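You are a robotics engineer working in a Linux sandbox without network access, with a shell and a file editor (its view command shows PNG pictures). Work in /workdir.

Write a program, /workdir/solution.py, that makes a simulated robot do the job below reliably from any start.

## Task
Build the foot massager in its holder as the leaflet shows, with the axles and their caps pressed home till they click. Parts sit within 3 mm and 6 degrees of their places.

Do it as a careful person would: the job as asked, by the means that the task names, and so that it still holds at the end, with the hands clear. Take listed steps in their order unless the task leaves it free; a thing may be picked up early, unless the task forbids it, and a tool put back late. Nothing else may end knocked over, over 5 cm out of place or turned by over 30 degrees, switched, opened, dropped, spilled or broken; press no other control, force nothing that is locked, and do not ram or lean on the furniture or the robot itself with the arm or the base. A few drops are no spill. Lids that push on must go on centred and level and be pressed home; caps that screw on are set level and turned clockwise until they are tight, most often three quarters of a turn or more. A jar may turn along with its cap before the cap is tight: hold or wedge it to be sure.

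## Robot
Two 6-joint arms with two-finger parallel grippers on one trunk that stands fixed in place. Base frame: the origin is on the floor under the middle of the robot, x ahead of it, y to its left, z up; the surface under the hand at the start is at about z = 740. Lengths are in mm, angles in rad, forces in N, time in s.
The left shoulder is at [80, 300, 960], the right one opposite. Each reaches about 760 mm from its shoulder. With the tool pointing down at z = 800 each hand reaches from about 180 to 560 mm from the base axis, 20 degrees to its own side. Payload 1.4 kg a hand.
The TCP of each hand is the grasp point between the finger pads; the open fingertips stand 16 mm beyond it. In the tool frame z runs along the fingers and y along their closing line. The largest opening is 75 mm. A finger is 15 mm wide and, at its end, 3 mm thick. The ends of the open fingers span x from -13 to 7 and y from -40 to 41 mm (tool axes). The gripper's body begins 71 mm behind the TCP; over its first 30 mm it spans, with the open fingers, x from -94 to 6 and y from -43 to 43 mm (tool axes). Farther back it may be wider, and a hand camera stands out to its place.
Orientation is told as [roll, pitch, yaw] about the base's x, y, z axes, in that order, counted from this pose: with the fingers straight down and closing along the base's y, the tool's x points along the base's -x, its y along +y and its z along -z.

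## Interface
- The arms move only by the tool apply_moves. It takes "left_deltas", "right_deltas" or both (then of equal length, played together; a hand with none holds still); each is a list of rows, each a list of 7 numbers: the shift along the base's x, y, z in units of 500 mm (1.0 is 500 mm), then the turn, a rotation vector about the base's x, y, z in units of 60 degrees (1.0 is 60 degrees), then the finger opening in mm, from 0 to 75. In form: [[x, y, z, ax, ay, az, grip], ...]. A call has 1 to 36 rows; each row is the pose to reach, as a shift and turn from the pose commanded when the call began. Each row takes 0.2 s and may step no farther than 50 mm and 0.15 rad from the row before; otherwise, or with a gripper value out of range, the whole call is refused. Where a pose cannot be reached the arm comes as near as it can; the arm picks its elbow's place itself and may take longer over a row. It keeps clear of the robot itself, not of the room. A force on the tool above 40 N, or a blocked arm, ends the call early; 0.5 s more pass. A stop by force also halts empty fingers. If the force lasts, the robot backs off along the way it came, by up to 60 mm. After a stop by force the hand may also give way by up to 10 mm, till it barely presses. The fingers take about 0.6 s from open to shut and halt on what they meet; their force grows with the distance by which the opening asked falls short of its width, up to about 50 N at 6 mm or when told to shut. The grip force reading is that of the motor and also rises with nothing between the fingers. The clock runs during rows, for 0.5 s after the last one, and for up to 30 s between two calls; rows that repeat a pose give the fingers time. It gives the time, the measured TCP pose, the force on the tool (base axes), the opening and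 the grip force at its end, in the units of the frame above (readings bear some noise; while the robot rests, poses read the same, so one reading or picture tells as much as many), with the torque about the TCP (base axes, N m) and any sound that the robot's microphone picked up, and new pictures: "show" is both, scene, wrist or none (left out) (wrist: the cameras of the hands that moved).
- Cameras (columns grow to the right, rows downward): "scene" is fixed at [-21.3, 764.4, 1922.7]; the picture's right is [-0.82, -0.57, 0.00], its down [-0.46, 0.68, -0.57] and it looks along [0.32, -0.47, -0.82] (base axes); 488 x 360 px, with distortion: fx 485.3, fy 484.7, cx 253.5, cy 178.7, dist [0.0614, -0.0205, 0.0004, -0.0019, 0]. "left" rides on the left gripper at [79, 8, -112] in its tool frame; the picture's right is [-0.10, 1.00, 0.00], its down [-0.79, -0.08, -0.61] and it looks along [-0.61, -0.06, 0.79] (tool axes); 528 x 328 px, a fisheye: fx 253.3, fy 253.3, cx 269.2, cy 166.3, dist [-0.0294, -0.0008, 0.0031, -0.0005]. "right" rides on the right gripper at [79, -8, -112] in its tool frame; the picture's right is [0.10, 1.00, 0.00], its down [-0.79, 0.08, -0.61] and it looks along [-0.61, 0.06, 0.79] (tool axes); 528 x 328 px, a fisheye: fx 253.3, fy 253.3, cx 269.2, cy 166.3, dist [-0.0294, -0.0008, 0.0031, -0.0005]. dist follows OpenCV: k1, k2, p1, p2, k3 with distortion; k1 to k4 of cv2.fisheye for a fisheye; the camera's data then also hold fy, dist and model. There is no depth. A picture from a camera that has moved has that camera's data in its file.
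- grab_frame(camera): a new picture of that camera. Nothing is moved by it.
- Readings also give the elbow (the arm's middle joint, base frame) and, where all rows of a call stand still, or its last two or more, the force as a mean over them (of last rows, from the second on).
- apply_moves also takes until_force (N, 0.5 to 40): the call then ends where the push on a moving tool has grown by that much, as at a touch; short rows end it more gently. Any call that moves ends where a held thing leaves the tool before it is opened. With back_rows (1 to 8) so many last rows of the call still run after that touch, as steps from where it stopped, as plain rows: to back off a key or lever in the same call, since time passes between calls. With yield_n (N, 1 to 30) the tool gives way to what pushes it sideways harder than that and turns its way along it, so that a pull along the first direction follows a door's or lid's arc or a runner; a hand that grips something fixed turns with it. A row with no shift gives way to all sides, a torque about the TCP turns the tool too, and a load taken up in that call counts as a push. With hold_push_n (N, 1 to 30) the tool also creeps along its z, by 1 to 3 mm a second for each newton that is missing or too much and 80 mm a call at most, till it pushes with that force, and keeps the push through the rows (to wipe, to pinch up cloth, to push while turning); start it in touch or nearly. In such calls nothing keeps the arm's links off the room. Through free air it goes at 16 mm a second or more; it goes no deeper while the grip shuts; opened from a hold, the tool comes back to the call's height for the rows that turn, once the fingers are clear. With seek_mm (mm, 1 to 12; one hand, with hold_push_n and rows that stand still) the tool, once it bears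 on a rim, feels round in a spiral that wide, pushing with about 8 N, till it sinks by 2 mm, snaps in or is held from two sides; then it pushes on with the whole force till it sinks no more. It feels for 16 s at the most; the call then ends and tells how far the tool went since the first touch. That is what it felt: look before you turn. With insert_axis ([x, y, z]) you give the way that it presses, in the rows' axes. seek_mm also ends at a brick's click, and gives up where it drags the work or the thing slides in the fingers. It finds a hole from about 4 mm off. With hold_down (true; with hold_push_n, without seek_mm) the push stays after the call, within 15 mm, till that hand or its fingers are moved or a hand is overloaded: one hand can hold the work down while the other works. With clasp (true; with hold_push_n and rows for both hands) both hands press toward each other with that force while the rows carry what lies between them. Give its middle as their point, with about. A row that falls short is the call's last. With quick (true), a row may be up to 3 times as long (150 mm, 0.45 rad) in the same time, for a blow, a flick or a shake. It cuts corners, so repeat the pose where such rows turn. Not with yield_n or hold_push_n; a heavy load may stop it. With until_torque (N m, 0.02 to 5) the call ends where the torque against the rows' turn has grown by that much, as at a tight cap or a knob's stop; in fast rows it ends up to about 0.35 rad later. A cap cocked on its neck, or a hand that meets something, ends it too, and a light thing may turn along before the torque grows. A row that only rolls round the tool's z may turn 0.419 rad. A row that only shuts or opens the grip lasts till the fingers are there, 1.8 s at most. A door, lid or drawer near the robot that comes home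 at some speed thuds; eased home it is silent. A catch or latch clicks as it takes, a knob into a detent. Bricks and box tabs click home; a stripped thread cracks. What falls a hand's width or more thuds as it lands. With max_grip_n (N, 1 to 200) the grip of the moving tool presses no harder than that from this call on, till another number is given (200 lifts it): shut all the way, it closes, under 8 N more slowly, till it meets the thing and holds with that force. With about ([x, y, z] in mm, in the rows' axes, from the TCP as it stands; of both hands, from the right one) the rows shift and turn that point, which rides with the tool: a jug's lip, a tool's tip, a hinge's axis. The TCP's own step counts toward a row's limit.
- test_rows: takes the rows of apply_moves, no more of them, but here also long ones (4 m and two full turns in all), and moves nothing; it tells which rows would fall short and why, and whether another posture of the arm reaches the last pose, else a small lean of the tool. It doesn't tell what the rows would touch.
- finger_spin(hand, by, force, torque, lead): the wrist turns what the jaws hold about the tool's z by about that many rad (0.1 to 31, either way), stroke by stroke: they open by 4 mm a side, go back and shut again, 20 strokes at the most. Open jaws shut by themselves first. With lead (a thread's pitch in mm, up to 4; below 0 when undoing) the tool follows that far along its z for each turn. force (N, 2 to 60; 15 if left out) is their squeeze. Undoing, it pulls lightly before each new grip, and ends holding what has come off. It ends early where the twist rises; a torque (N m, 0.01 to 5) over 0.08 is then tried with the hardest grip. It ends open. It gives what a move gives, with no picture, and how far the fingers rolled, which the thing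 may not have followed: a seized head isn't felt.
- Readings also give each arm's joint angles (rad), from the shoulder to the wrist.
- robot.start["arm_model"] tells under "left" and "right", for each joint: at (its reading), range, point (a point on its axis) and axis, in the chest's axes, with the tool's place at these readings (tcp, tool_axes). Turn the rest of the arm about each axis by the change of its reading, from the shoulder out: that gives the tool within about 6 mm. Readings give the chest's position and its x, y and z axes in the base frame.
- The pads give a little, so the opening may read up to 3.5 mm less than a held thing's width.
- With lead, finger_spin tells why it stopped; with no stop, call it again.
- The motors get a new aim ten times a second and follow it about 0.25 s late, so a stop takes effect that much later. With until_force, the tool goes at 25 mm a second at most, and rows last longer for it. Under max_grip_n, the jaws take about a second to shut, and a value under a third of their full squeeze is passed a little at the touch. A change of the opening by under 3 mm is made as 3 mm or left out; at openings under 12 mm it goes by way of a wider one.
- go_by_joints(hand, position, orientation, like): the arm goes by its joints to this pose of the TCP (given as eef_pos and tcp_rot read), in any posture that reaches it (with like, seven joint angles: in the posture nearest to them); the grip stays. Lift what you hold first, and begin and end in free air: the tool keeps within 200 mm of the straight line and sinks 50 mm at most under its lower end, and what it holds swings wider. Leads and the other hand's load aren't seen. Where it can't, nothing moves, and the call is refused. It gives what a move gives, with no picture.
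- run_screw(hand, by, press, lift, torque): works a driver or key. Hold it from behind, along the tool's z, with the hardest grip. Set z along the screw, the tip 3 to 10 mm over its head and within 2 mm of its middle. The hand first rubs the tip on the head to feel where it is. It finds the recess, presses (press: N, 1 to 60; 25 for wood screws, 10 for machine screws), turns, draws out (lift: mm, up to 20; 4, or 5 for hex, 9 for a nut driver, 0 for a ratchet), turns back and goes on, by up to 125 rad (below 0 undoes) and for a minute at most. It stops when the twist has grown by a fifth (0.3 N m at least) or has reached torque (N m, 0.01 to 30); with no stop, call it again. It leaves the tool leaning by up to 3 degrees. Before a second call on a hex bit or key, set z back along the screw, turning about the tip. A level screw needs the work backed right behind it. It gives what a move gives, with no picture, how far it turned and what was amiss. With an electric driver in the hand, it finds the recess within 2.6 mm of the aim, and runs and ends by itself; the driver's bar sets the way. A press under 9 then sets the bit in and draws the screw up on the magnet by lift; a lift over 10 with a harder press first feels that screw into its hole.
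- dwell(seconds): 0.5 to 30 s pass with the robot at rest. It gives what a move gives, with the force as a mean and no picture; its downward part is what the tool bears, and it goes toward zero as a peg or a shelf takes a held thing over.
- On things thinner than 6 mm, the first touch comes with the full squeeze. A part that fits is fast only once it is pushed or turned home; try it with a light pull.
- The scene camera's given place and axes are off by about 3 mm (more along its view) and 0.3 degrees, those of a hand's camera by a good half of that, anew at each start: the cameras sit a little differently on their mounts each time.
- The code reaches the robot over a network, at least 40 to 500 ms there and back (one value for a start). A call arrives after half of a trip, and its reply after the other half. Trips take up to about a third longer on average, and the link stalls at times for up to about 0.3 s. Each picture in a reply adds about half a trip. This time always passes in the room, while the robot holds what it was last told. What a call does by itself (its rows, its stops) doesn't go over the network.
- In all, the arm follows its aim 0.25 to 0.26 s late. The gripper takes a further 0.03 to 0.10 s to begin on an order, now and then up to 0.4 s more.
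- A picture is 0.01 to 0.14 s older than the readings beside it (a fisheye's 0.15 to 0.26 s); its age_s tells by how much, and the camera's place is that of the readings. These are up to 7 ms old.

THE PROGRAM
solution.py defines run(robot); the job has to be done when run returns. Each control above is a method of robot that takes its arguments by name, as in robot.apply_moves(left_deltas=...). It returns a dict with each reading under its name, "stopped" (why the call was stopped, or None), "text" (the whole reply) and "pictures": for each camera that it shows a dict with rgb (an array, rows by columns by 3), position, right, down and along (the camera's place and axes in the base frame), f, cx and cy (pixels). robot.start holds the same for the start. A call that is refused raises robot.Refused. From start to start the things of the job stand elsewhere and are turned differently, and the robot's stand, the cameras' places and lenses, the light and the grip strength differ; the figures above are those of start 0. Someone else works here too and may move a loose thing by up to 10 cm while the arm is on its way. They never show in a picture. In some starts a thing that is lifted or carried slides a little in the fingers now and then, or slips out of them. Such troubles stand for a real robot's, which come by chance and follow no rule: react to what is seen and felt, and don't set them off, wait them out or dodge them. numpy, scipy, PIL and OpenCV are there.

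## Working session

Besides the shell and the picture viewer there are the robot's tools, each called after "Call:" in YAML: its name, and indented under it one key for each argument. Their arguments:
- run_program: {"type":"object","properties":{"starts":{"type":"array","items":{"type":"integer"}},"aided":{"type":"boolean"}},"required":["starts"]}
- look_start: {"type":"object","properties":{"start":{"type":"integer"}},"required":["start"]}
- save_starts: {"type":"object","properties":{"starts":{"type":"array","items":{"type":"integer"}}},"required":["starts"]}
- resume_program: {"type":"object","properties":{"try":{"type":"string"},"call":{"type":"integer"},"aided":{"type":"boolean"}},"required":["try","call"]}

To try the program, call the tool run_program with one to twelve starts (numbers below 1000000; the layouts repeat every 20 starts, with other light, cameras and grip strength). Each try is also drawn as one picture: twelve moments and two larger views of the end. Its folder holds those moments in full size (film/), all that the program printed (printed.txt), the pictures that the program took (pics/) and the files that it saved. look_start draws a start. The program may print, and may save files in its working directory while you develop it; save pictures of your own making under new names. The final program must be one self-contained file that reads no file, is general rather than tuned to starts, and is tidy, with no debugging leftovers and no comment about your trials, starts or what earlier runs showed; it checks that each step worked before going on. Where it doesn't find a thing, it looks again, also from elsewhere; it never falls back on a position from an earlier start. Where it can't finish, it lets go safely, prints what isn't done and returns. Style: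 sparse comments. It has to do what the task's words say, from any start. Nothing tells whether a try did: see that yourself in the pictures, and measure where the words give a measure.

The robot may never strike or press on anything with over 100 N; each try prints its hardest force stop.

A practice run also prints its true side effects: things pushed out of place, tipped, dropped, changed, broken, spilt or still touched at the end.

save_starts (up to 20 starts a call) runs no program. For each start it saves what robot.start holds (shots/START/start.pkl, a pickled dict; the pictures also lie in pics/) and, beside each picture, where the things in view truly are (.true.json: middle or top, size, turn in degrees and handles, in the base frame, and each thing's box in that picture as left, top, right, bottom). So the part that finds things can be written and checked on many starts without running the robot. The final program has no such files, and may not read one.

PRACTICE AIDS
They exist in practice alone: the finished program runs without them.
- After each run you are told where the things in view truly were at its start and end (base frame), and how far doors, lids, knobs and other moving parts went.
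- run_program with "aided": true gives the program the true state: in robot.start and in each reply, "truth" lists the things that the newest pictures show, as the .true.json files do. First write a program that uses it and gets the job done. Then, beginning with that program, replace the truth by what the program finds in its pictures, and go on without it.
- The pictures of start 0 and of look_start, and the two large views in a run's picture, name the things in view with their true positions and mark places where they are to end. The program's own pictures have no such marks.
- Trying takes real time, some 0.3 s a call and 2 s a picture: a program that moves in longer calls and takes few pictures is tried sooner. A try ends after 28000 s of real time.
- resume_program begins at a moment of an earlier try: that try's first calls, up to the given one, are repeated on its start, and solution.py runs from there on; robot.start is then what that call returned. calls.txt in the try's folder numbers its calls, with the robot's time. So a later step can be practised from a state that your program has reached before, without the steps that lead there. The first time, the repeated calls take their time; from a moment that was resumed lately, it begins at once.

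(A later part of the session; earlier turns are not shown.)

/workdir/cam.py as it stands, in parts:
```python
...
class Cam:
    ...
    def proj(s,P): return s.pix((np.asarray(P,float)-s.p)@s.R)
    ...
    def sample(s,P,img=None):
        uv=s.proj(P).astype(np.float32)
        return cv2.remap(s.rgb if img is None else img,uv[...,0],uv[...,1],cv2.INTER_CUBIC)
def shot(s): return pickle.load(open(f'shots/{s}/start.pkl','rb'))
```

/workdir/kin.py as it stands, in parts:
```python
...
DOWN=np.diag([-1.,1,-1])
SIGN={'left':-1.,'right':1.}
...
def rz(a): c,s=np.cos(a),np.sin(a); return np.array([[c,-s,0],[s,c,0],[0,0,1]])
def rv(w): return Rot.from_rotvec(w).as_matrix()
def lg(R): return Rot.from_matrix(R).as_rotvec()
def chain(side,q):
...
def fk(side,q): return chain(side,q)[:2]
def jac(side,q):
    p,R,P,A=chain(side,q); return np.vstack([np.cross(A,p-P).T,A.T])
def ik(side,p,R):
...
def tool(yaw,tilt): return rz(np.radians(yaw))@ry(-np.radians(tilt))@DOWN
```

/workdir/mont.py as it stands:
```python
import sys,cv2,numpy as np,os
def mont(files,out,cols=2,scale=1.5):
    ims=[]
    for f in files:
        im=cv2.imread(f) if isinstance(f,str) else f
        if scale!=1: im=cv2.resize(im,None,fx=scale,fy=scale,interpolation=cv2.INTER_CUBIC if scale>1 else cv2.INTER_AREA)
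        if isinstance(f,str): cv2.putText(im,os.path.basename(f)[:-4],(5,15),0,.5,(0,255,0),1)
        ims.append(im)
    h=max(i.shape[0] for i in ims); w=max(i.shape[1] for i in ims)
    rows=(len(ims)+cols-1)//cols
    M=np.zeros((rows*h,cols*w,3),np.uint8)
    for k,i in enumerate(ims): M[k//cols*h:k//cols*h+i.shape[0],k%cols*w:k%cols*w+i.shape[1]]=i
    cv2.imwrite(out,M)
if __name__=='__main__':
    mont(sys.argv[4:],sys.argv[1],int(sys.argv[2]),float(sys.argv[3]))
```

View /workdir/v/a.png

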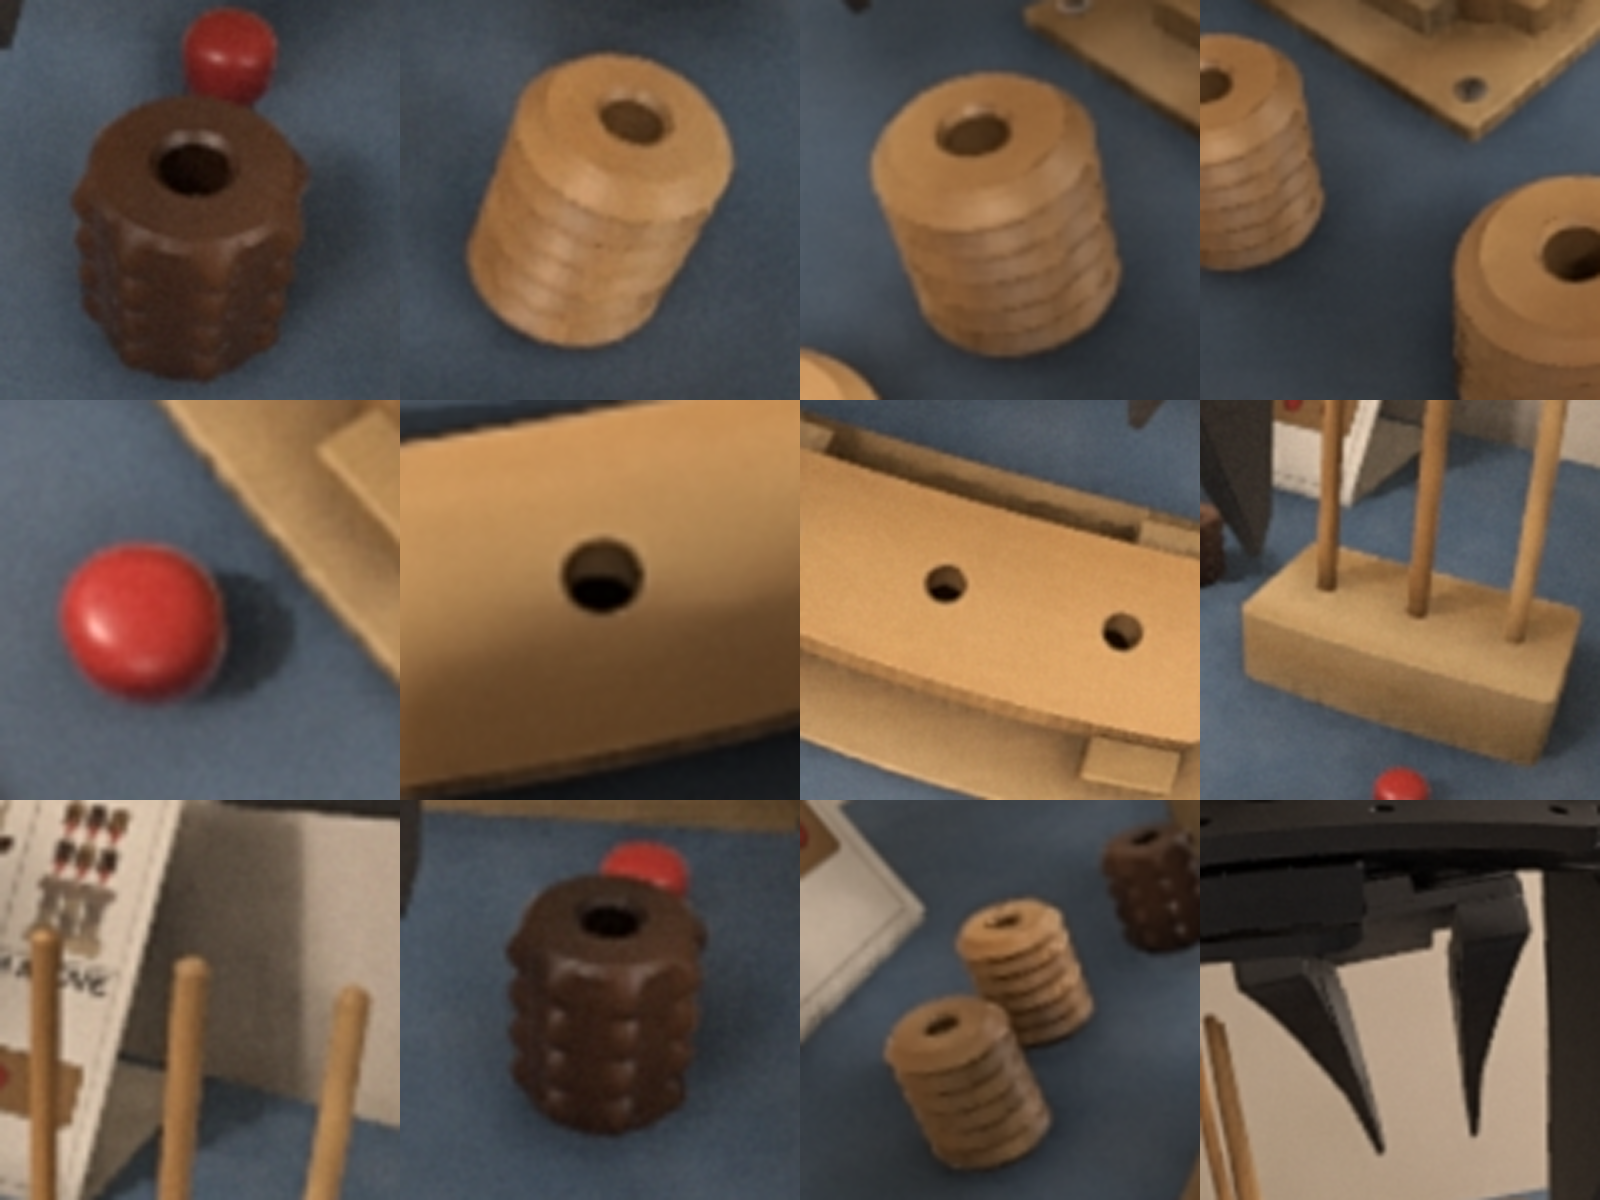

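```bash
cd /workdir; cat > fit0.py <<'E'
import numpy as np, cv2
from kin import *
from cam import Cam
from scipy.ndimage import map_coordinates
def lathe(prof,n=32):
    a=np.arange(n)*2*np.pi/n
    return np.vstack([np.c_[r*np.cos(a),r*np.sin(a),a*0+z] for r,z in prof])
def slab(lx,ly,z0,z1,r):
    a=np.linspace(0,np.pi/2,5); P=[]
    for k,(sx,sy) in enumerate(((1,1),(-1,1),(-1,-1),(1,-1))):
        P.append(np.c_[sx*(lx/2-r)+r*np.cos(a+k*np.pi/2),sy*(ly/2-r)+r*np.sin(a+k*np.pi/2)])
    P=np.vstack(P); return np.vstack([np.c_[P,P[:,0]*0+z] for z in (z0,z1)])
SH={'ribbed':lathe([(14.5,0),(18,3.5),(18,38.5),(14.5,42)]),'knobbed':lathe([(15.5,0),(17.3,4),(17.3,38),(15.5,42)]),
    'end':slab(150,50,0,18,7),'rail':slab(150,50,0,14,7)}
def outline(P,C,f,step=3):
    d=P-C; m=d.mean(0); dist=np.linalg.norm(m); m/=dist
    u=np.cross(m,[.3,.5,.81]); u/=np.linalg.norm(u); v=np.cross(m,u)
    z=np.maximum(d@m,1); xy=np.c_[d@u/z,d@v/z]
    i=cv2.convexHull((xy*1000).astype(np.float32),returnPoints=False)[:,0]; i=np.r_[i,i[0]]
    s=np.r_[0,np.cumsum(np.linalg.norm(np.diff(xy[i],axis=0),axis=1))]*f
    t=np.arange(0,s[-1],step)
    at=lambda t: np.stack([np.interp(t%s[-1],s,P[i,k]) for k in range(3)],1)
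    return at(t),at(t+1)-at(t-1)
def normals(cam,X,T,centre):
    uv=cam.proj(X); t=cam.proj(X+T*.1)-uv; n=np.c_[t[:,1],-t[:,0]]; n/=np.linalg.norm(n,axis=1)[:,None]+1e-12
    if np.sum(n*(uv-cam.proj(centre)))<0: n=-n
    return uv,n
def search(F,uv,n,reach):
    s=np.arange(-reach-2,reach+2.01,.5); t=np.c_[-n[:,1],n[:,0]]
    prof=0
    for k in (-1,0,1):
        p=uv[:,None]+s[None,:,None]*n[:,None]+k*t[:,None]
        prof=prof+map_coordinates(F,[p[...,1],p[...,0]],order=1,mode='nearest')/3
    g=prof[:,:-4]-prof[:,4:]; s=s[2:-2]
    k=np.argmax((g*np.exp(-.5*(s/(reach*1.2))**2))[:,1:-1],1)+1; r=np.arange(len(k))
    a,b,c=g[r,k-1],g[r,k],g[r,k+1]
    ok=(b>=a)&(b>=c)
    return s[k]+.5*np.clip(.5*(a-c)/np.minimum(a-2*b+c,-1e-6),-1,1),np.where(ok,b,0)
def things(truth):
    out=[]
    for t in truth:
        k={'ribbed roller':'ribbed','knobbed roller':'knobbed','end board':'end','middle rail':'rail'}.get(t['name'])
        if k: out.append((k,SH[k]@rz(np.radians(t['yaw'])).T+[t['centre'][0],t['centre'][1],740]))
    return out
def polys(cam,objs,shape):
    ids=np.full(shape,-1,np.int16); cnt=np.zeros(shape,np.uint8); out=[]
    for i,(k,P) in enumerate(objs):
        if ((P.mean(0)-cam.p)@cam.R[:,2])<.3*np.linalg.norm(P.mean(0)-cam.p): out.append(None); continue
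        X,T=outline(P,cam.p,cam.f[0]); out.append((X,T))
    return out
def pose(cam,objs,hand,show=None):
    img=cam.rgb.astype(float); F=img[...,0]-img[...,2]; h,w=F.shape
    c=cv2.GaussianBlur((F/(img[...,0]+img[...,2]+20)).astype(np.float32),(0,0),1.5)
    W=np.clip((c-.12)/.1,0,1); B=np.clip((-c-.02)/.08,0,1); W[hand]=0;B[hand]=0
    O=[o for o in polys(cam,objs,F.shape)]
    I=np.vstack([P.mean(0)+(o[0]-P.mean(0))*.7 for o,(k,P) in zip(O,objs) if o is not None])
    E=np.vstack([P.mean(0)+(o[0]-P.mean(0))*1.3 for o,(k,P) in zip(O,objs) if o is not None])
    R0=cam.R.copy(); best=np.zeros(3)
    def score(wv):
        cam.R=R0@rv(wv); a=cam.proj(I); b=cam.proj(E)
        return (map_coordinates(W-B,[a[:,1],a[:,0]],order=0)).sum()+.5*(map_coordinates(B,[b[:,1],b[:,0]],order=0)).sum()
    for span,n in ((.12,9),(.03,5),(.01,5)):
        g=np.linspace(-span,span,n); G=np.stack(np.meshgrid(g,g,g[::2]),-1).reshape(-1,3)+best
        best=G[np.argmax([score(x) for x in G])]
    cam.R=R0@rv(best); p0=cam.p.copy()
    for reach in (8,8,6,4,3,2,2,2):
        J=[];r=[];wt=[];U=[]
        for o,(k,P) in zip(polys(cam,objs,F.shape),objs):
            if o is None: continue
            X,T=o; uv,n=normals(cam,X,T,P.mean(0)); s,b=search(F,uv,n,reach)
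            q=uv+(s[:,None]+2.5)*n; q2=uv+(s[:,None]-2.5)*n
            ok=(b>8)&(map_coordinates(B,[q[:,1],q[:,0]],order=0)>.3)&(map_coordinates(W,[q2[:,1],q2[:,0]],order=0)>.3)
            g=np.stack([((cam.proj(X+e*.1)-uv)*n).sum(1)*10 for e in np.eye(3)],1)
            J.append(np.c_[-g,-np.cross(X-cam.p,g),np.ones(len(g))*(k=='knobbed'),np.ones(len(g))*(k!='knobbed')][ok]); r.append(s[ok]); U.append((uv+s[:,None]*n)[ok])
        J=np.vstack(J); r=np.concatenate(r); x=np.zeros(8)
        for it in range(4):
            wt=1/(1+((r-J@x)/max(.7,reach/3))**2)
            H=J.T@(J*wt[:,None])+np.diag([1/100]*3+[100]*3+[10,10])
            x=np.linalg.solve(H,J.T@(wt*r)+np.r_[(p0-cam.p)/100,0,0,0,0,0])
        cam.p=cam.p+x[:3]; cam.R=rv(x[3:6])@cam.R
    e=r-J@x
    if show is not None:
        im=cv2.resize(cam.rgb[:,:,::-1],None,fx=2,fy=2)
        for o in polys(cam,objs,F.shape):
            if o is not None:
                for u in cam.proj(o[0]): cv2.circle(im,(int(u[0]*2+1),int(u[1]*2+1)),1,(0,255,0),-1)
        show.append(im)
    return len(r),np.sqrt(np.average(e**2,weights=wt)),np.linalg.inv(H)[:6,:6],x[6:]
E
cat > an2.py <<'E'
from fit0 import *
import pickle,sys
from mont import mont
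np.set_printoptions(precision=2,suppress=True,linewidth=200)
for run in sys.argv[1:]:
  st,log=pickle.load(open(f'runs/{run}/log.pkl','rb')); objs=things(st['truth']); res=[]; show=[]
  for l in log:
    side=l['side']; o=l['o']
    if side not in o.get('pictures',{}): continue
    cam=Cam(o['pictures'][side]); p0,R0=cam.p.copy(),cam.R.copy()
    hand=np.zeros(cam.rgb.shape[:2],np.uint8); cv2.fillPoly(hand,[np.array([[268,122],[335,225],[400,260],[400,328],[140,328],[140,255],[195,225]])],1)
    n,rms,C,b=pose(cam,objs,hand>0,show)
    pm=np.array(o[side+'_eef_pos']); Rm=Rot.from_euler('xyz',o[side+'_tcp_rot']).as_matrix()@DOWN
    D=cam.R@R0.T; pt=cam.p+D@(pm-p0)
    q=ik(side,pm,Rm); qt=ik(side,pt,D@Rm)
    print(side[0],n,'%.2f'%rms,'sd',np.sqrt(np.diag(C))[:3].max().round(1),'dp',pt-pm,'rot',np.degrees(lg(D)),'dq',((qt-q)*1000).round() if qt is not None else None)
    res.append(dict(side=side,pm=pm,Rm=Rm,p0=p0,R0=R0,p=cam.p,R=cam.R,C=C,n=n,rms=rms,q=q,qc=ik(side,l['p'],l['R'])))
  pickle.dump(res,open(f'runs/{run}/pnp.pkl','wb'))
  mont(show[:4],'v/a.png',2,.75)
E
time python3 an2.py 004_start2
```

```text
l 69 0.23 sd 2.3 dp [0.24 2.21 1.81] rot [ 2.13 -1.75 -5.2 ] dq [ 18. -30.  23. -34.  29. -75.]
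l 127 0.31 sd 1.2 dp [ 6.47 -0.01 -1.55] rot [ 1.27 -3.72 -4.6 ] dq [ 27. -34.  37. -65.  38. -53.]
l 66 0.26 sd 4.0 dp [ 6.06 -4.3   3.13] rot [ 1.68 -5.12 -3.93] dq [ 33. -41.  46. -71.  47. -50.]
l 79 0.26 sd 3.0 dp [ 5.74 -3.78  3.62] rot [ 2.19 -5.72 -3.6 ] dq [ 40. -32.  22. -50.  60. -51.]
l 84 0.23 sd 1.9 dp [ 4.67 -0.34  3.91] rot [ 3.06 -4.7  -4.32] dq [ 28. -45.  36. -53.  40. -65.]
l 144 0.30 sd 0.9 dp [ 2.76  1.81 -2.67] rot [ 1.7  -4.28 -5.53] dq [ 25. -37.  36. -59.  34. -73.]
l 83 0.28 sd 2.2 dp [  4.77 -12.52   3.52] rot [-0.06 -5.15 -3.44] dq [ 50.  -4.  -2. -47.  62. -31.]
l 166 0.23 sd 0.9 dp [ 2.19 -3.68  0.13] rot [ 0.74 -3.28 -5.45] dq [ 36. -26.  23. -49.  37. -60.]
l 101 0.25 sd 1.7 dp [ 0.26 -1.84  8.76] rot [ 3.54 -4.16 -2.61] dq [ 56. -43.  12. -16.  76. -36.]
l 46 0.22 sd 6.6 dp [ 6.44 -5.18  7.04] rot [ 1.91 -3.29 -4.63] dq [ 33. -15.  -0. -38.  43. -61.]
l 104 0.25 sd 2.0 dp [ 1.49 -2.72  2.54] rot [ 1.75 -2.59 -5.22] dq [ 30. -24.  24. -42.  41. -66.]
l 84 0.24 sd 3.1 dp [ 6.07 -4.    3.17] rot [ 1.89 -3.67 -4.48] dq [ 31. -27.  27. -55.  46. -54.]
l 47 0.22 sd 4.2 dp [ 9.02 -8.39 -1.99] rot [-0.51 -4.72 -4.6 ] dq [ 29. -13.  16. -61.  40. -54.]
l 72 0.23 sd 1.9 dp [-0.43  2.53  4.86] rot [ 3.32 -1.56 -4.5 ] dq [ 22. -38.  14. -17.  30. -73.]
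l 97 0.27 sd 2.6 dp [ 3.06 -4.09  7.4 ] rot [ 2.59 -4.82 -2.79] dq [ 44. -19.   6. -32.  69. -51.]
l 114 0.26 sd 1.3 dp [ 4.96 -1.7  -3.25] rot [ 0.52 -3.67 -5.43] dq [ 29. -40.  51. -77.  31. -63.]
l 23 0.26 sd 7.0 dp [ 4.56 -6.15 -2.12] rot [ 0.1  -3.55 -4.78] dq [ 44. -33.  41. -66.  37. -38.]
l 49 0.29 sd 1.7 dp [ 6.53 -6.98  1.13] rot [ 0.83 -3.8  -4.99] dq [ 45. -18.  20. -53.  48. -49.]
l 34 0.30 sd 6.7 dp [  7.08 -10.5   -0.88] rot [-0.59 -4.15 -4.78] dq [ 36. -13.  21. -68.  45. -49.]
l 119 0.27 sd 1.9 dp [ 6.4   1.21 -1.88] rot [ 1.5  -3.34 -5.39] dq [ 30. -37.  34. -59.  31. -63.]
l 36 0.22 sd 8.4 dp [ 3.27 -0.31  8.06] rot [ 3.11 -1.8  -4.38] dq [ 28. -16.  -2. -18.  40. -69.]
l 77 0.31 sd 2.5 dp [ 5.99 -2.76  2.84] rot [ 1.71 -4.16 -3.71] dq [ 37. -21.  12. -39.  55. -40.]
l 103 0.24 sd 2.6 dp [  1.47 -10.07   5.11] rot [ 1.39 -3.71 -4.32] dq [ 53.  -5.  -2. -32.  54. -42.]
l 31 0.20 sd 2.9 dp [  5.23 -10.53  -0.01] rot [ 0.34 -3.81 -4.97] dq [ 57. -18.  22. -57.  47. -30.]
l 97 0.29 sd 1.6 dp [ 4.08 -5.53  4.08] rot [ 1.76 -4.13 -4.61] dq [ 48. -18.  11. -36.  59. -49.]
l 86 0.25 sd 2.7 dp [ 3.65 -6.8   6.38] rot [ 1.99 -4.61 -3.69] dq [ 49. -18.   9. -37.  65. -45.]
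l 41 0.29 sd 8.0 dp [ 1.69 -6.23  8.66] rot [ 2.93 -2.56 -3.44] dq [ 32.  -0. -13. -19.  45. -67.]
l 84 0.29 sd 1.0 dp [-1.23 -4.77  6.31] rot [ 3.12 -3.26 -3.2 ] dq [ 44.  -5.  -0. -16.  64. -53.]
r 52 0.27 sd 4.1 dp [-0.42 -1.04 -1.1 ] rot [-1.59  0.19  1.03] dq [17. -3.  2. -4. 27. -1.]
r 127 0.22 sd 1.6 dp [-1.12 -1.55  1.48] rot [-1.39 -1.94 -0.34] dq [ 25. -10.   6.   2.  51.   8.]
r 120 0.25 sd 1.5 dp [-0.31 -2.72  0.18] rot [-1.57 -2.34 -0.57] dq [ 22. -10.  12.  -4.  59.   0.]
r 129 0.30 sd 1.3 dp [-1.54 -2.09  1.12] rot [-2.13 -0.76  0.48] dq [ 18. -21.  11.  -4.  38.   5.]
r 76 0.29 sd 2.1 dp [ 0.68 -0.77  2.38] rot [-1.27 -2.15  0.4 ] dq [20. -9.  4. -3. 44.  7.]
r 97 0.30 sd 3.4 dp [ 3.51 -0.35  3.  ] rot [-1.97 -1.44  1.04] dq [ 21.   1. -12.   4.  42.   6.]
r 64 0.31 sd 2.5 dp [ 1.48 -3.91  1.39] rot [-1.81 -2.19  0.33] dq [ 17. -14.  11.  -5.  50.   6.]
r 144 0.26 sd 1.1 dp [ 2.57  3.35 -0.94] rot [-0.76 -2.51  1.18] dq [ 21.   2.  -7. -12.  42.   6.]
r 93 0.26 sd 1.9 dp [-0.09 -4.57  0.02] rot [-2.14 -1.37 -0.49] dq [ 15. -15.   6.   1.  50.   2.]
r 99 0.29 sd 1.8 dp [1.07 1.21 1.01] rot [-1.31 -1.5   1.33] dq [ 25. -14.   8. -14.  28.   1.]
r 106 0.24 sd 2.0 dp [-0.65 -4.79  0.03] rot [-1.85 -1.67 -0.64] dq [ 21. -23.  14.  -2.  53.   6.]
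r 72 0.25 sd 1.9 dp [ 1.19 -5.16 -0.8 ] rot [-1.97 -2.23 -0.19] dq [ 14. -17.  13.  -2.  54.  -6.]
r 124 0.25 sd 2.2 dp [ 0.93  2.74 -0.76] rot [-1.39 -2.19  1.23] dq [26. -0. -9. -8. 42.  4.]
r 60 0.21 sd 3.6 dp [ 1.54 -2.55 -0.79] rot [-1.84 -2.03 -0.48] dq [17. -6.  4. -1. 54.  1.]
r 49 0.27 sd 2.3 dp [ 2.42 -0.97  2.7 ] rot [-1.36 -1.38  1.25] dq [ 16. -10.  -3.  -3.  31.  -1.]
r 87 0.35 sd 1.8 dp [-0.91  1.64  2.36] rot [-1.69 -0.63  1.38] dq [ 29. -21.   7.   0.  28.   8.]
r 159 0.28 sd 1.2 dp [ 2.16  3.   -1.45] rot [-1.18 -3.03  0.8 ] dq [ 25.  -3.   1. -18.  53.  13.]
r 152 0.26 sd 0.9 dp [ 1.23  0.27 -0.25] rot [-1.63 -2.54  0.37] dq [21. -2. -1. -3. 53. 13.]
r 100 0.24 sd 3.1 dp [0.34 3.63 0.03] rot [-0.92 -2.42  0.51] dq [22.  3. -7. -7. 45.  8.]
r 56 0.24 sd 2.3 dp [ 1.09 -3.87 -1.51] rot [-2.   -2.05 -0.08] dq [15. -4.  7.  3. 52. -6.]
r 128 0.23 sd 1.1 dp [-1.25 -1.98 -0.35] rot [-1.53 -2.13 -0.1 ] dq [23. -8. 12. -5. 52. -4.]
r 84 0.28 sd 2.1 dp [ 1.32 -3.94 -0.63] rot [-2.08 -1.43 -0.34] dq [ 14. -11.   5.  -6.  47.   1.]
r 49 0.26 sd 3.6 dp [ 3.   -1.93  1.69] rot [-1.11 -2.01  0.76] dq [ 11. -11.   3.  -9.  36.  -4.]
r 119 0.32 sd 1.0 dp [-1.09  1.73  1.46] rot [-1.73 -1.43  1.12] dq [ 34. -14.  10.  -5.  39.  12.]
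r 74 0.30 sd 1.6 dp [ 2.11 -2.6   1.  ] rot [-1.76 -2.3   0.  ] dq [ 15. -10.   5.  -3.  52.   5.]
r 133 0.26 sd 1.1 dp [-0.53  1.35  0.49] rot [-1.26 -2.42  1.08] dq [ 27. -10.   4.  -9.  46.   6.]
r 141 0.26 sd 1.4 dp [-1.37  1.36  0.63] rot [-1.55 -1.78  0.95] dq [ 31. -11.   5.  -6.  42.   7.]
r 78 0.33 sd 1.5 dp [ 0.3  -4.36  2.4 ] rot [-2.   -1.07  0.9 ] dq [ 12. -14.   2.   6.  39.  -4.]
real	0m8.421s
user	0m8.395s
sys	0m0.285s
```

View /workdir/v/a.png

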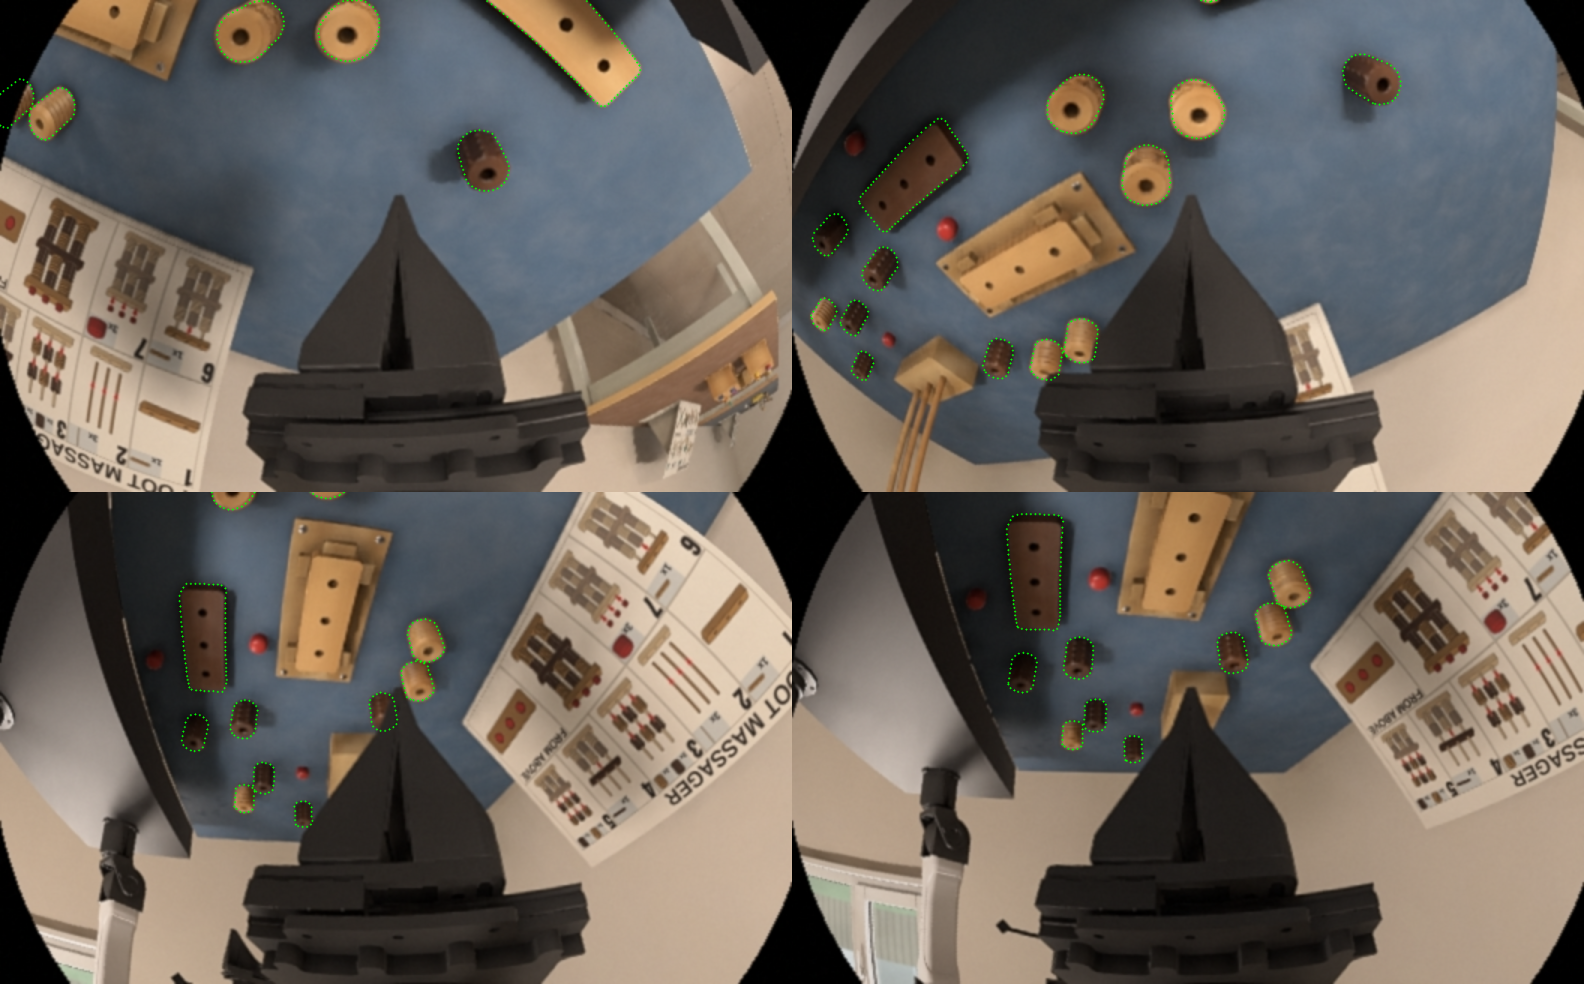

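```bash
cd /workdir; python3 an2.py 004_start22 005_start2 >/dev/null; cat > an3.py <<'E'
from kin import *
import pickle
from scipy.optimize import least_squares
np.set_printoptions(precision=1,suppress=True,linewidth=200)
def grav(side,q):
    p,R,P,A=chain(side,q)
    M=[(1.3,(P[1]+P[2])/2,2),(1.0,(P[2]+P[3])/2,3),(.45,P[3],3),(.4,P[4],4),(.75,P[4]+R@[0,0,70],6)]
    return np.array([sum(m*np.cross(c-P[j],[0,0,-9.81])@A[j]/1000 for m,c,k in M if j<k) for j in range(6)])
for runs in (['004_start2','005_start2'],['004_start22']):
  res=sum([pickle.load(open(f'runs/{run}/pnp.pkl','rb')) for run in runs],[])
  for side in ('left','right'):
    D=[r for r in res if r['side']==side and r['n']>40]
    for r in D:
        r['L']=np.linalg.cholesky(np.linalg.inv(r['C']*.4**2+np.diag([.3**2]*3+[.001**2]*3))).T; r['g']=grav(side,r['q'])
        r['cp']=r['Rm'].T@(r['p0']-r['pm']); r['cR']=r['Rm'].T@r['R0']
        r['s']=np.clip((r['qc']-r['q'])/np.array([.005,.016,.016,.02,.016,.016]),-1,1)
    def pred(x,r):
        q=r['q']+(x[:6]+x[12:18]*r['g']+x[18:24]*r['s'])/1000
        p,R=fk(side,q)
        p=p+x[24:27]+np.cross(x[27:30]/1000,p-[60,-300*SIGN[side],960]); R=rv(x[27:30]/1000)@R
        p=p+R@x[6:9]; R=R@rv(x[9:12]/1000)
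        return p+R@r['cp'],R@r['cR']
    for name,idx in (('off',range(6)),('tool',range(6,12)),('off+tool',range(12)),('+grav',range(18)),('+back',list(range(12))+list(range(18,24))),('+base',list(range(12))+list(range(24,30))),('grav+back',range(24)),('all',range(30))):
        idx=list(idx)
        def full(y): x=np.zeros(30); x[idx]=y; return x
        def err(y):
            E=[]
            for r in D:
                p,R=pred(full(y),r); E.append(np.r_[r['p']-p,lg(r['R']@R.T)])
            return np.array(E)
        f=lambda y: np.r_[np.concatenate([r['L']@e for r,e in zip(D,err(y))]),y/50]
        s=least_squares(f,np.zeros(len(idx)),loss='soft_l1'); E=err(s.x)
        print(runs[0],side,name,'chi %.2f'%np.sqrt(np.mean(s.fun[:6*len(D)]**2)),'med pos %.1f rot %.2f'%(np.median(np.linalg.norm(E[:,:3],axis=1)),np.degrees(np.median(np.linalg.norm(E[:,3:],axis=1)))),s.x if name in('off+tool','grav+back','all') else '')
E
python3 an3.py
```

```text
004_start2 left off chi 5.24 med pos 4.7 rot 0.91 
004_start2 left tool chi 11.35 med pos 5.9 rot 1.99 
004_start2 left off+tool chi 4.80 med pos 3.7 rot 0.73 [ 23.8 -25.3  28.7 -58.3  27.2 -34.2  -0.5   1.8  -1.1 -14.    4.9  34.1]
004_start2 left +grav chi 4.74 med pos 3.7 rot 0.68 
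004_start2 left +back chi 4.23 med pos 3.3 rot 0.61 
004_start2 left +base chi 3.24 med pos 2.6 rot 0.57 
004_start2 left grav+back chi 4.10 med pos 3.2 rot 0.57 [ 25.8 -42.8  38.6 -54.7  28.4 -32.4  -1.3   1.6   0.5 -14.    3.4  32.3  -0.    1.5  -1.5   4.2  13.   -0.   -1.4  -0.5  -0.2  -3.2  -4.6  -5. ]
004_start2 left all chi 1.87 med pos 1.5 rot 0.31 [  9.1   6.6  13.  -53.4  28.3 -40.3  -1.5   3.1  -0.1  -5.8  -1.7  40.   -0.    0.9  -1.8   9.8  18.   -0.   -2.5  -0.9  -0.2  -3.9  -4.2  -5.4  -9.6  -5.3   0.3  -1.2 -19.4   1.4]
004_start2 right off chi 4.89 med pos 2.3 rot 0.55 
004_start2 right tool chi 6.76 med pos 2.8 rot 1.04 
004_start2 right off+tool chi 3.66 med pos 1.6 rot 0.53 [  8.8   7.    9.3 -26.4  41.   -3.4   2.4   3.6  -5.9  -0.2   0.7  -3.5]
004_start2 right +grav chi 3.52 med pos 1.4 rot 0.50 
004_start2 right +back chi 2.90 med pos 1.6 rot 0.45 
004_start2 right +base chi 2.77 med pos 1.6 rot 0.44 
004_start2 right grav+back chi 2.80 med pos 1.5 rot 0.44 [  9.5   0.4   7.7 -16.7  39.3  -3.3   1.9   3.2  -3.5   1.6  -2.9  -3.5   0.    0.5  -0.7   8.   13.8  -0.   -3.4  -0.7  -0.   -3.1  -3.8  -3.1]
004_start2 right all chi 1.33 med pos 0.9 rot 0.20 [-63.6   9.   12.8 -16.6  38.1  -2.7   2.2   1.9  -1.8  -2.1  -1.   -2.6   0.    0.7  -0.9  11.1  21.2  -0.   -3.2  -0.8  -0.   -3.4  -3.5  -3.6  -0.8   1.3   0.4   3.9 -18.8  73.4]
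004_start22 left off chi 3.74 med pos 2.9 rot 0.55 
004_start22 left tool chi 8.10 med pos 4.2 rot 1.39 
004_start22 left off+tool chi 2.95 med pos 2.5 rot 0.62 [ 12.3 -35.4  43.3 -69.8   1.2 -39.4   1.5   1.2  -2.7 -27.   -9.1  39.2]
004_start22 left +grav chi 2.59 med pos 2.5 rot 0.44 
004_start22 left +back chi 1.04 med pos 1.1 rot 0.16 
004_start22 left +base chi 2.60 med pos 2.1 rot 0.53 
004_start22 left grav+back chi 0.97 med pos 1.0 rot 0.17 [ 25.5 -10.8  80.7 -62.4  27.2 -29.1   2.7   0.6  -5.3  -3.4 -13.1  29.   -0.   -0.   -8.9  -6.2  11.3  -0.    1.  -10.8  -0.3  -7.5  -5.8  -7.9]
004_start22 left all chi 0.61 med pos 0.7 rot 0.09 [ 10.4   2.3  36.5 -24.9  31.7 -28.5   0.1   0.5   2.3  -4.1  -6.4  28.5  -0.    1.2 -10.5  35.6  44.6  -0.    0.2   2.3  -0.   -4.2  -5.3  -7.2  -8.8   1.2  -3.4  -9.5 -25.1 -16.8]
004_start22 right off chi 4.58 med pos 2.2 rot 0.52 
004_start22 right tool chi 8.41 med pos 3.2 rot 1.39 
004_start22 right off+tool chi 4.07 med pos 2.1 rot 0.51 [ 11.3   5.1  12.1 -27.2  45.3  -2.5   1.    0.5  -5.6   1.4  -0.8  -2.6]
004_start22 right +grav chi 3.75 med pos 1.6 rot 0.47 
004_start22 right +back chi 3.19 med pos 2.0 rot 0.44 
004_start22 right +base chi 2.90 med pos 1.6 rot 0.49 
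004_start22 right grav+back chi 2.90 med pos 1.5 rot 0.42 [ 12.2 -10.7   5.  -11.3  46.3  -2.5   0.7   0.8  -1.2   0.4  -1.3  -2.6  -0.    1.4  -0.6   7.   14.9  -0.   -3.1  -2.   -1.6  -4.2  -3.9  -2.9]
004_start22 right all chi 1.19 med pos 0.8 rot 0.14 [-20.5   7.6  34.8 -21.3  41.4  -2.5   0.7  -0.9  -1.2  -2.9  -1.1  -2.3  -0.    0.7  -4.5  14.5  16.7   0.   -2.9  -1.4  -1.   -2.9  -3.7  -3.9  -1.    1.6   1.5   0.7 -19.3  31.2]
```

```bash
cd /workdir; cat > an4.py <<'E'
from kin import *
import pickle,sys
np.set_printoptions(precision=3,suppress=True,linewidth=200)
for run in ('004_start2','004_start22'):
  st,log=pickle.load(open(f'runs/{run}/log.pkl','rb'))
  for side in ('left','right'):
    L=[l for l in log if l['side']==side]
    qc=np.array([ik(side,l['p'],l['R']) for l in L])
    qm=np.array([ik(side,np.array(l['o'][side+'_eef_pos']),Rot.from_euler('xyz',l['o'][side+'_tcp_rot']).as_matrix()@DOWN) for l in L])
    tau=np.array([jac(side,q).T@np.r_[np.array(l['o'][side+'_force'])/1000,l['o'][side+'_moment']] for l,q in zip(L,qm)])
    e=qm-qc
    print(run,side,[ '%.1f %+.2f (%.2f)'%(*np.polyfit(e[:,j],tau[:,j],1),np.std(tau[:,j]-np.polyval(np.polyfit(e[:,j],tau[:,j],1),e[:,j]))) for j in range(6)])
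E
python3 an4.py
cat > hand0.py <<'E'
from kin import *
from cam import *
from mont import mont
import itertools
def box(x,y,z): return np.array(list(itertools.product(x,y,z)),float)
def cyl(x,r,z): a=np.arange(12)*np.pi/6; return np.vstack([np.c_[x+r*np.cos(a),r*np.sin(a),a*0+k] for k in z])
def parts(side,g):
    s=-SIGN[side]; h=g/2; P=[]
    for k in (1,-1):
        P.append(np.vstack([box((-8,7),(k*h,k*(h+3)),(16,)),box((-24,7),(k*h,k*(h+8)),(-12,))]))
        P.append(np.vstack([box((-24,7),(k*h,k*(h+8)),(-12,)),box((-80,7),(k*h,k*(h+28)),(-62,-71))]))
    P.append(box((-94,6),(-43,43),(-101,-71)))
    P.append(cyl(-44,32,(-101,-200)))
    P.append(box((-15,85),(8*s-7,8*s+7),(-130,-116)))
    P.append(box((72,102),(8*s-14,8*s+14),(-138,-106)))
    return P
if __name__=='__main__':
  ims=[]
  for s,side in ((1,'left'),(4,'right'),(9,'right'),(17,'left'),(16,'right'),(3,'left'),(8,'left'),(2,'left')):
    d=shot(s); c=Cam(d['pictures']['scene'])
    if s in(1,4,16): side='right'
    p=np.array(d[side+'_eef_pos']); R=Rot.from_euler('xyz',d[side+'_tcp_rot']).as_matrix()@DOWN
    im=cv2.resize((255*(c.rgb[:,:,::-1]/255.)**.6).astype(np.uint8),None,fx=2.5,fy=2.5,interpolation=cv2.INTER_CUBIC)
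    for P in parts(side,75):
        cv2.polylines(im,[cv2.convexHull(((c.proj(p+P@R.T)+.5)*2.5).astype(np.int32))],True,(0,255,0),1)
    u=((c.proj(p+R@[-20,0,-110]))*2.5).astype(int); im=cv2.copyMakeBorder(im,300,300,300,300,0); u+=300
    ims.append(im[u[1]-240:u[1]+240,u[0]-240:u[0]+240])
  mont(ims,'v/a.png',4,1)
E
python3 hand0.py
```

```text
004_start2 left ['21.6 -0.01 (0.22)', '-8.1 +0.06 (0.40)', '50.6 +0.10 (0.60)', '-17.0 +0.24 (0.65)', '1.7 +0.02 (0.13)', '4.8 -0.01 (0.08)']
004_start2 right ['18.1 +0.03 (0.19)', '-14.3 +0.10 (0.32)', '64.0 -0.06 (0.57)', '-11.7 +0.08 (0.76)', '3.0 -0.02 (0.13)', '3.4 -0.01 (0.07)']
004_start22 left ['32.8 -0.02 (0.24)', '-8.5 +0.07 (0.38)', '60.6 -0.05 (0.43)', '-19.1 +0.20 (0.58)', '1.4 +0.02 (0.14)', '4.2 -0.02 (0.07)']
004_start22 right ['26.1 +0.00 (0.21)', '-13.7 +0.06 (0.31)', '68.0 -0.17 (0.41)', '-14.4 +0.08 (0.76)', '2.7 -0.01 (0.14)', '3.7 -0.01 (0.08)']
```

View /workdir/v/a.png

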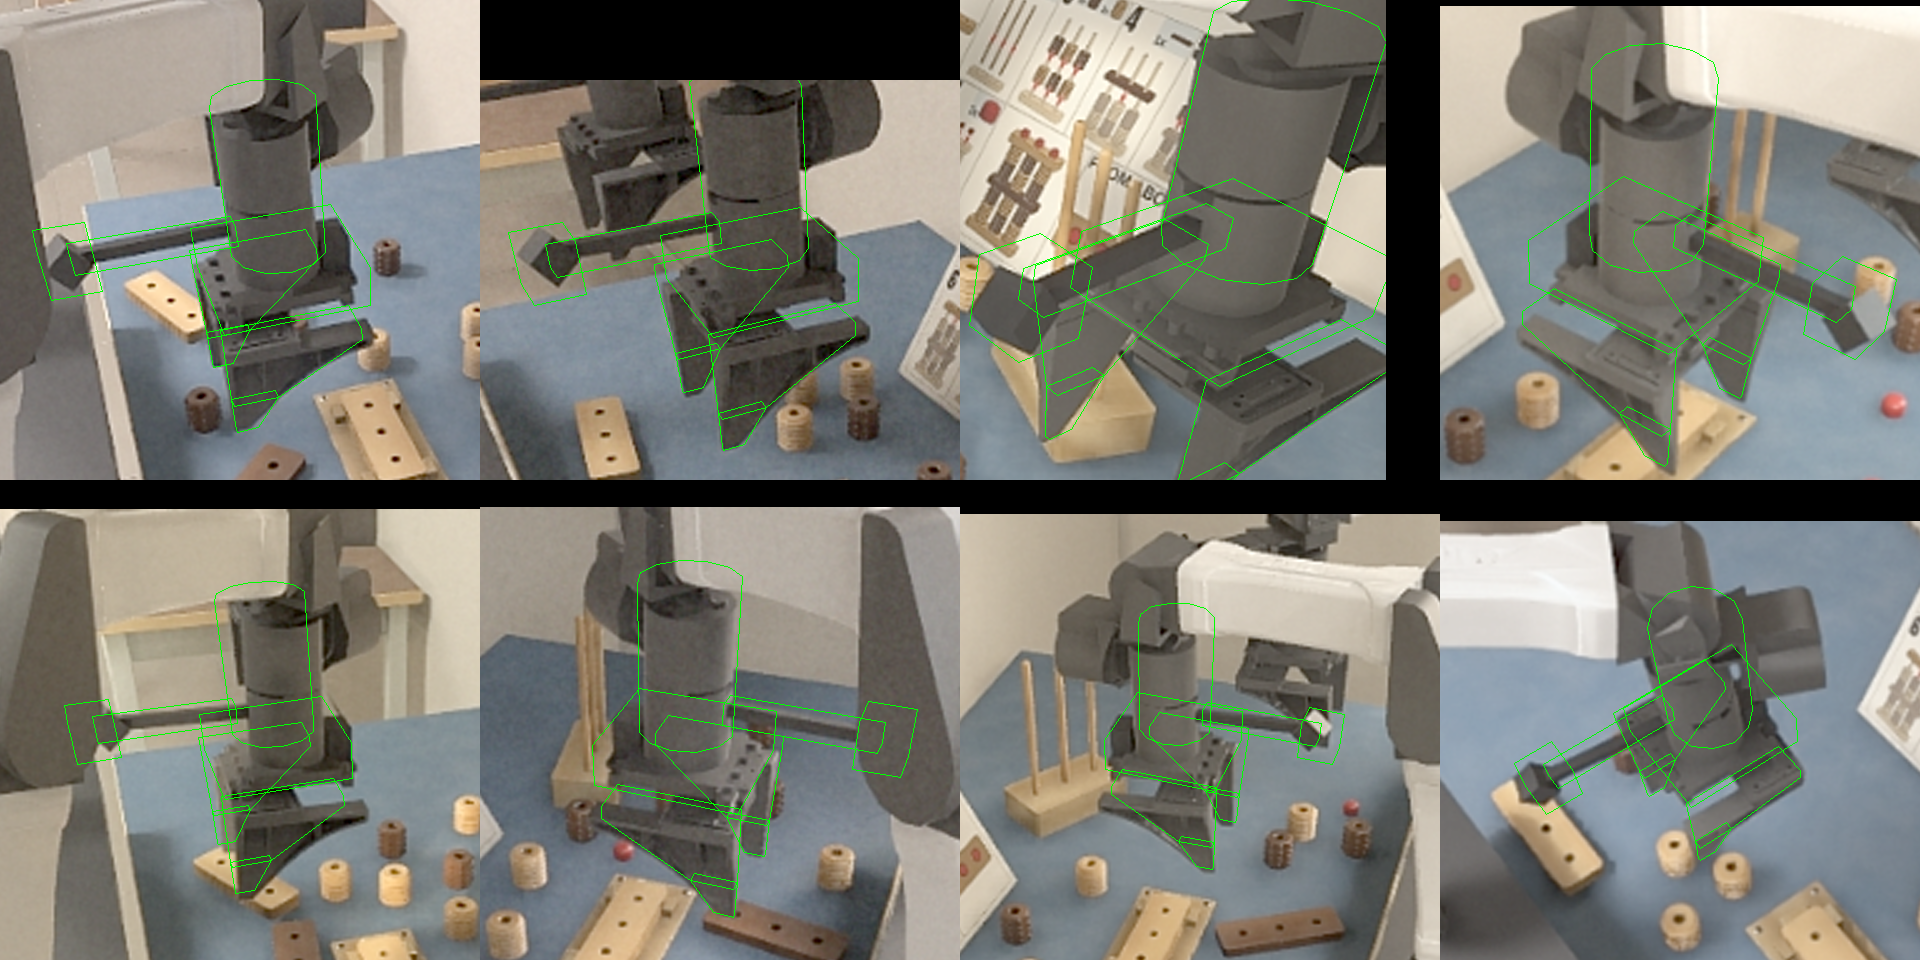

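```bash
cd /workdir; cat > an4.py <<'E'
from kin import *
import pickle,sys
np.set_printoptions(precision=2,suppress=True,linewidth=200)
for run in ('004_start2','004_start22'):
  st,log=pickle.load(open(f'runs/{run}/log.pkl','rb'))
  for side in ('left','right'):
    L=[l for l in log if l['side']==side]
    qc=np.array([ik(side,l['p'],l['R']) for l in L])
    qm=np.array([ik(side,np.array(l['o'][side+'_eef_pos']),Rot.from_euler('xyz',l['o'][side+'_tcp_rot']).as_matrix()@DOWN) for l in L])
    e=qm-qc
    F=np.array([l['o'].get(side+'_mean force',l['o'][side+'_force']) for l in L]); M=np.array([l['o'][side+'_moment'] for l in L])
    for lam in (1e-3,.03,.1,.2,.3,.5,1,100):
        A=[];B=[]
        for q,d in zip(qm,e):
            J=jac(side,q)*np.array([.001]*3+[lam]*3)[:,None]
            G=np.linalg.solve(J@J.T+np.eye(6)*(.05**2 if lam<100 else 0),J)
            A.append(G[:3]*d); B.append(G[3:]*d*lam)
        A=np.vstack(A);B=np.vstack(B)
        k=np.linalg.lstsq(A,F.ravel(),rcond=None)[0]; k2=np.linalg.lstsq(B,M.ravel(),rcond=None)[0]
        if side=='left' and run=='004_start2' or lam in(.1,100): print(run,side,lam,k,np.std(A@k-F.ravel()).round(2),F.std().round(2),k2,np.std(B@k2-M.ravel()).round(3),M.std().round(3))
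E
python3 an4.py
```

```text
004_start2 left 0.001 [29.56 17.53 79.21  1.83  0.19 43.37] 1.22 2.03 [  614.34  3351.6  -1461.78 20919.97 10487.25  9929.49] 0.028 0.059
004_start2 left 0.03 [29.08 23.08 66.41  4.06 -1.26 13.34] 1.17 2.03 [-3.17  3.72 -1.93 26.59 14.39 14.99] 0.028 0.059
004_start2 left 0.1 [24.34 35.32 33.86  7.56  1.17  4.64] 0.88 2.03 [-3.83  0.61 -0.54  5.09  3.3   4.37] 0.03 0.059
004_start2 left 0.2 [21.92 34.1  24.97  4.99  2.73  3.32] 0.76 2.03 [-3.63  0.42 -0.48  3.41  2.44  3.44] 0.031 0.059
004_start2 left 0.3 [21.42 33.13 23.16  4.07  2.38  3.04] 0.73 2.03 [-3.56  0.38 -0.47  3.09  2.29  3.25] 0.032 0.059
004_start2 left 0.5 [21.15 32.49 22.22  3.54  2.19  2.88] 0.72 2.03 [-3.53  0.36 -0.47  2.92  2.21  3.15] 0.032 0.059
004_start2 left 1 [21.04 32.19 21.82  3.3   2.11  2.82] 0.72 2.03 [-3.51  0.35 -0.47  2.85  2.17  3.11] 0.032 0.059
004_start2 left 100 [19.66 29.86 19.02  2.54  1.91  2.56] 0.7 2.03 [-3.52  0.34 -0.43  2.62  2.11  2.99] 0.032 0.059
004_start2 right 0.1 [21.05 30.48 42.58  3.16  7.6   6.7 ] 0.86 2.19 [-1.41  0.46  0.17  5.42  4.22  4.18] 0.028 0.066
004_start2 right 100 [16.37 28.34 22.05  1.47  7.26  3.09] 0.72 2.19 [-2.27  0.14  0.02  2.71  2.72  2.65] 0.031 0.066
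004_start22 left 0.1 [29.22 30.49 41.11  6.04  6.53  4.6 ] 0.62 2.01 [-2.65  0.05 -0.59  6.18  3.53  4.1 ] 0.025 0.057
004_start22 left 100 [24.5  25.18 22.64  3.1   2.13  2.69] 0.46 2.01 [-2.34  0.01 -0.44  3.2   2.29  2.8 ] 0.027 0.057
004_start22 right 0.1 [26.34 29.39 43.72  4.02  2.57  6.91] 0.56 2.19 [-2.6   0.28 -0.51  6.56  4.16  4.63] 0.027 0.067
004_start22 right 100 [21.66 26.11 22.    2.63 -0.92  4.42] 0.48 2.19 [-3.36  0.13 -0.35  3.34  2.69  2.96] 0.03 0.067
```

```bash
cd /workdir
cat > an5.py <<'E'
from fit0 import *
import pickle
from mont import mont
def cams(run):
    st,log=pickle.load(open(f'runs/{run}/log.pkl','rb')); res=pickle.load(open(f'runs/{run}/pnp.pkl','rb'))
    L=[l for l in log if l['side'] in l['o'].get('pictures',{})]; out=[]
    for l,r in zip(L,res):
        c=Cam(l['o']['pictures'][l['side']]); c.p=r['p']; c.R=r['R']; c.sd=np.sqrt(np.diag(r['C'])[:3].max()); c.side=l['side']; out.append(c)
    return out
if __name__=='__main__':
  C=cams('005_start2'); print([round(c.sd,1) for c in C])
  def rect(c,x0,y0,z,sx=70,sy=120,k=3):
    X,Y=np.meshgrid(x0+np.arange(sx,-sx,-1/k),y0+np.arange(sy,-sy,-1/k),indexing='ij')
    im=c.sample(np.stack([X,Y,X*0+z],-1))[:,:,::-1].copy()
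    for a in range(-sx,sx,10): im[a*k+sx*k,::6]=(0,255,0) if a else (0,0,255)
    for a in range(-sy,sy,10): im[::6,a*k+sy*k]=(0,255,0) if a else (0,0,255)
    return im
  mont([rect(C[i],375,50,z) for z in (746,764) for i in (10,11)]+[rect(C[i],466,-240,790) for i in (6,7)],'v/a.png',2,1)
E
python3 an5.py
```

```text
[np.float64(1.0), np.float64(1.1), np.float64(0.7), np.float64(0.7), np.float64(0.5), np.float64(0.6), np.float64(1.0), np.float64(1.4), np.float64(2.2), np.float64(1.2), np.float64(1.5), np.float64(1.3), np.float64(4.5), np.float64(2.1), np.float64(2.6), np.float64(2.6), np.float64(2.7), np.float64(1.2), np.float64(0.8), np.float64(4.4), np.float64(0.8)]
```

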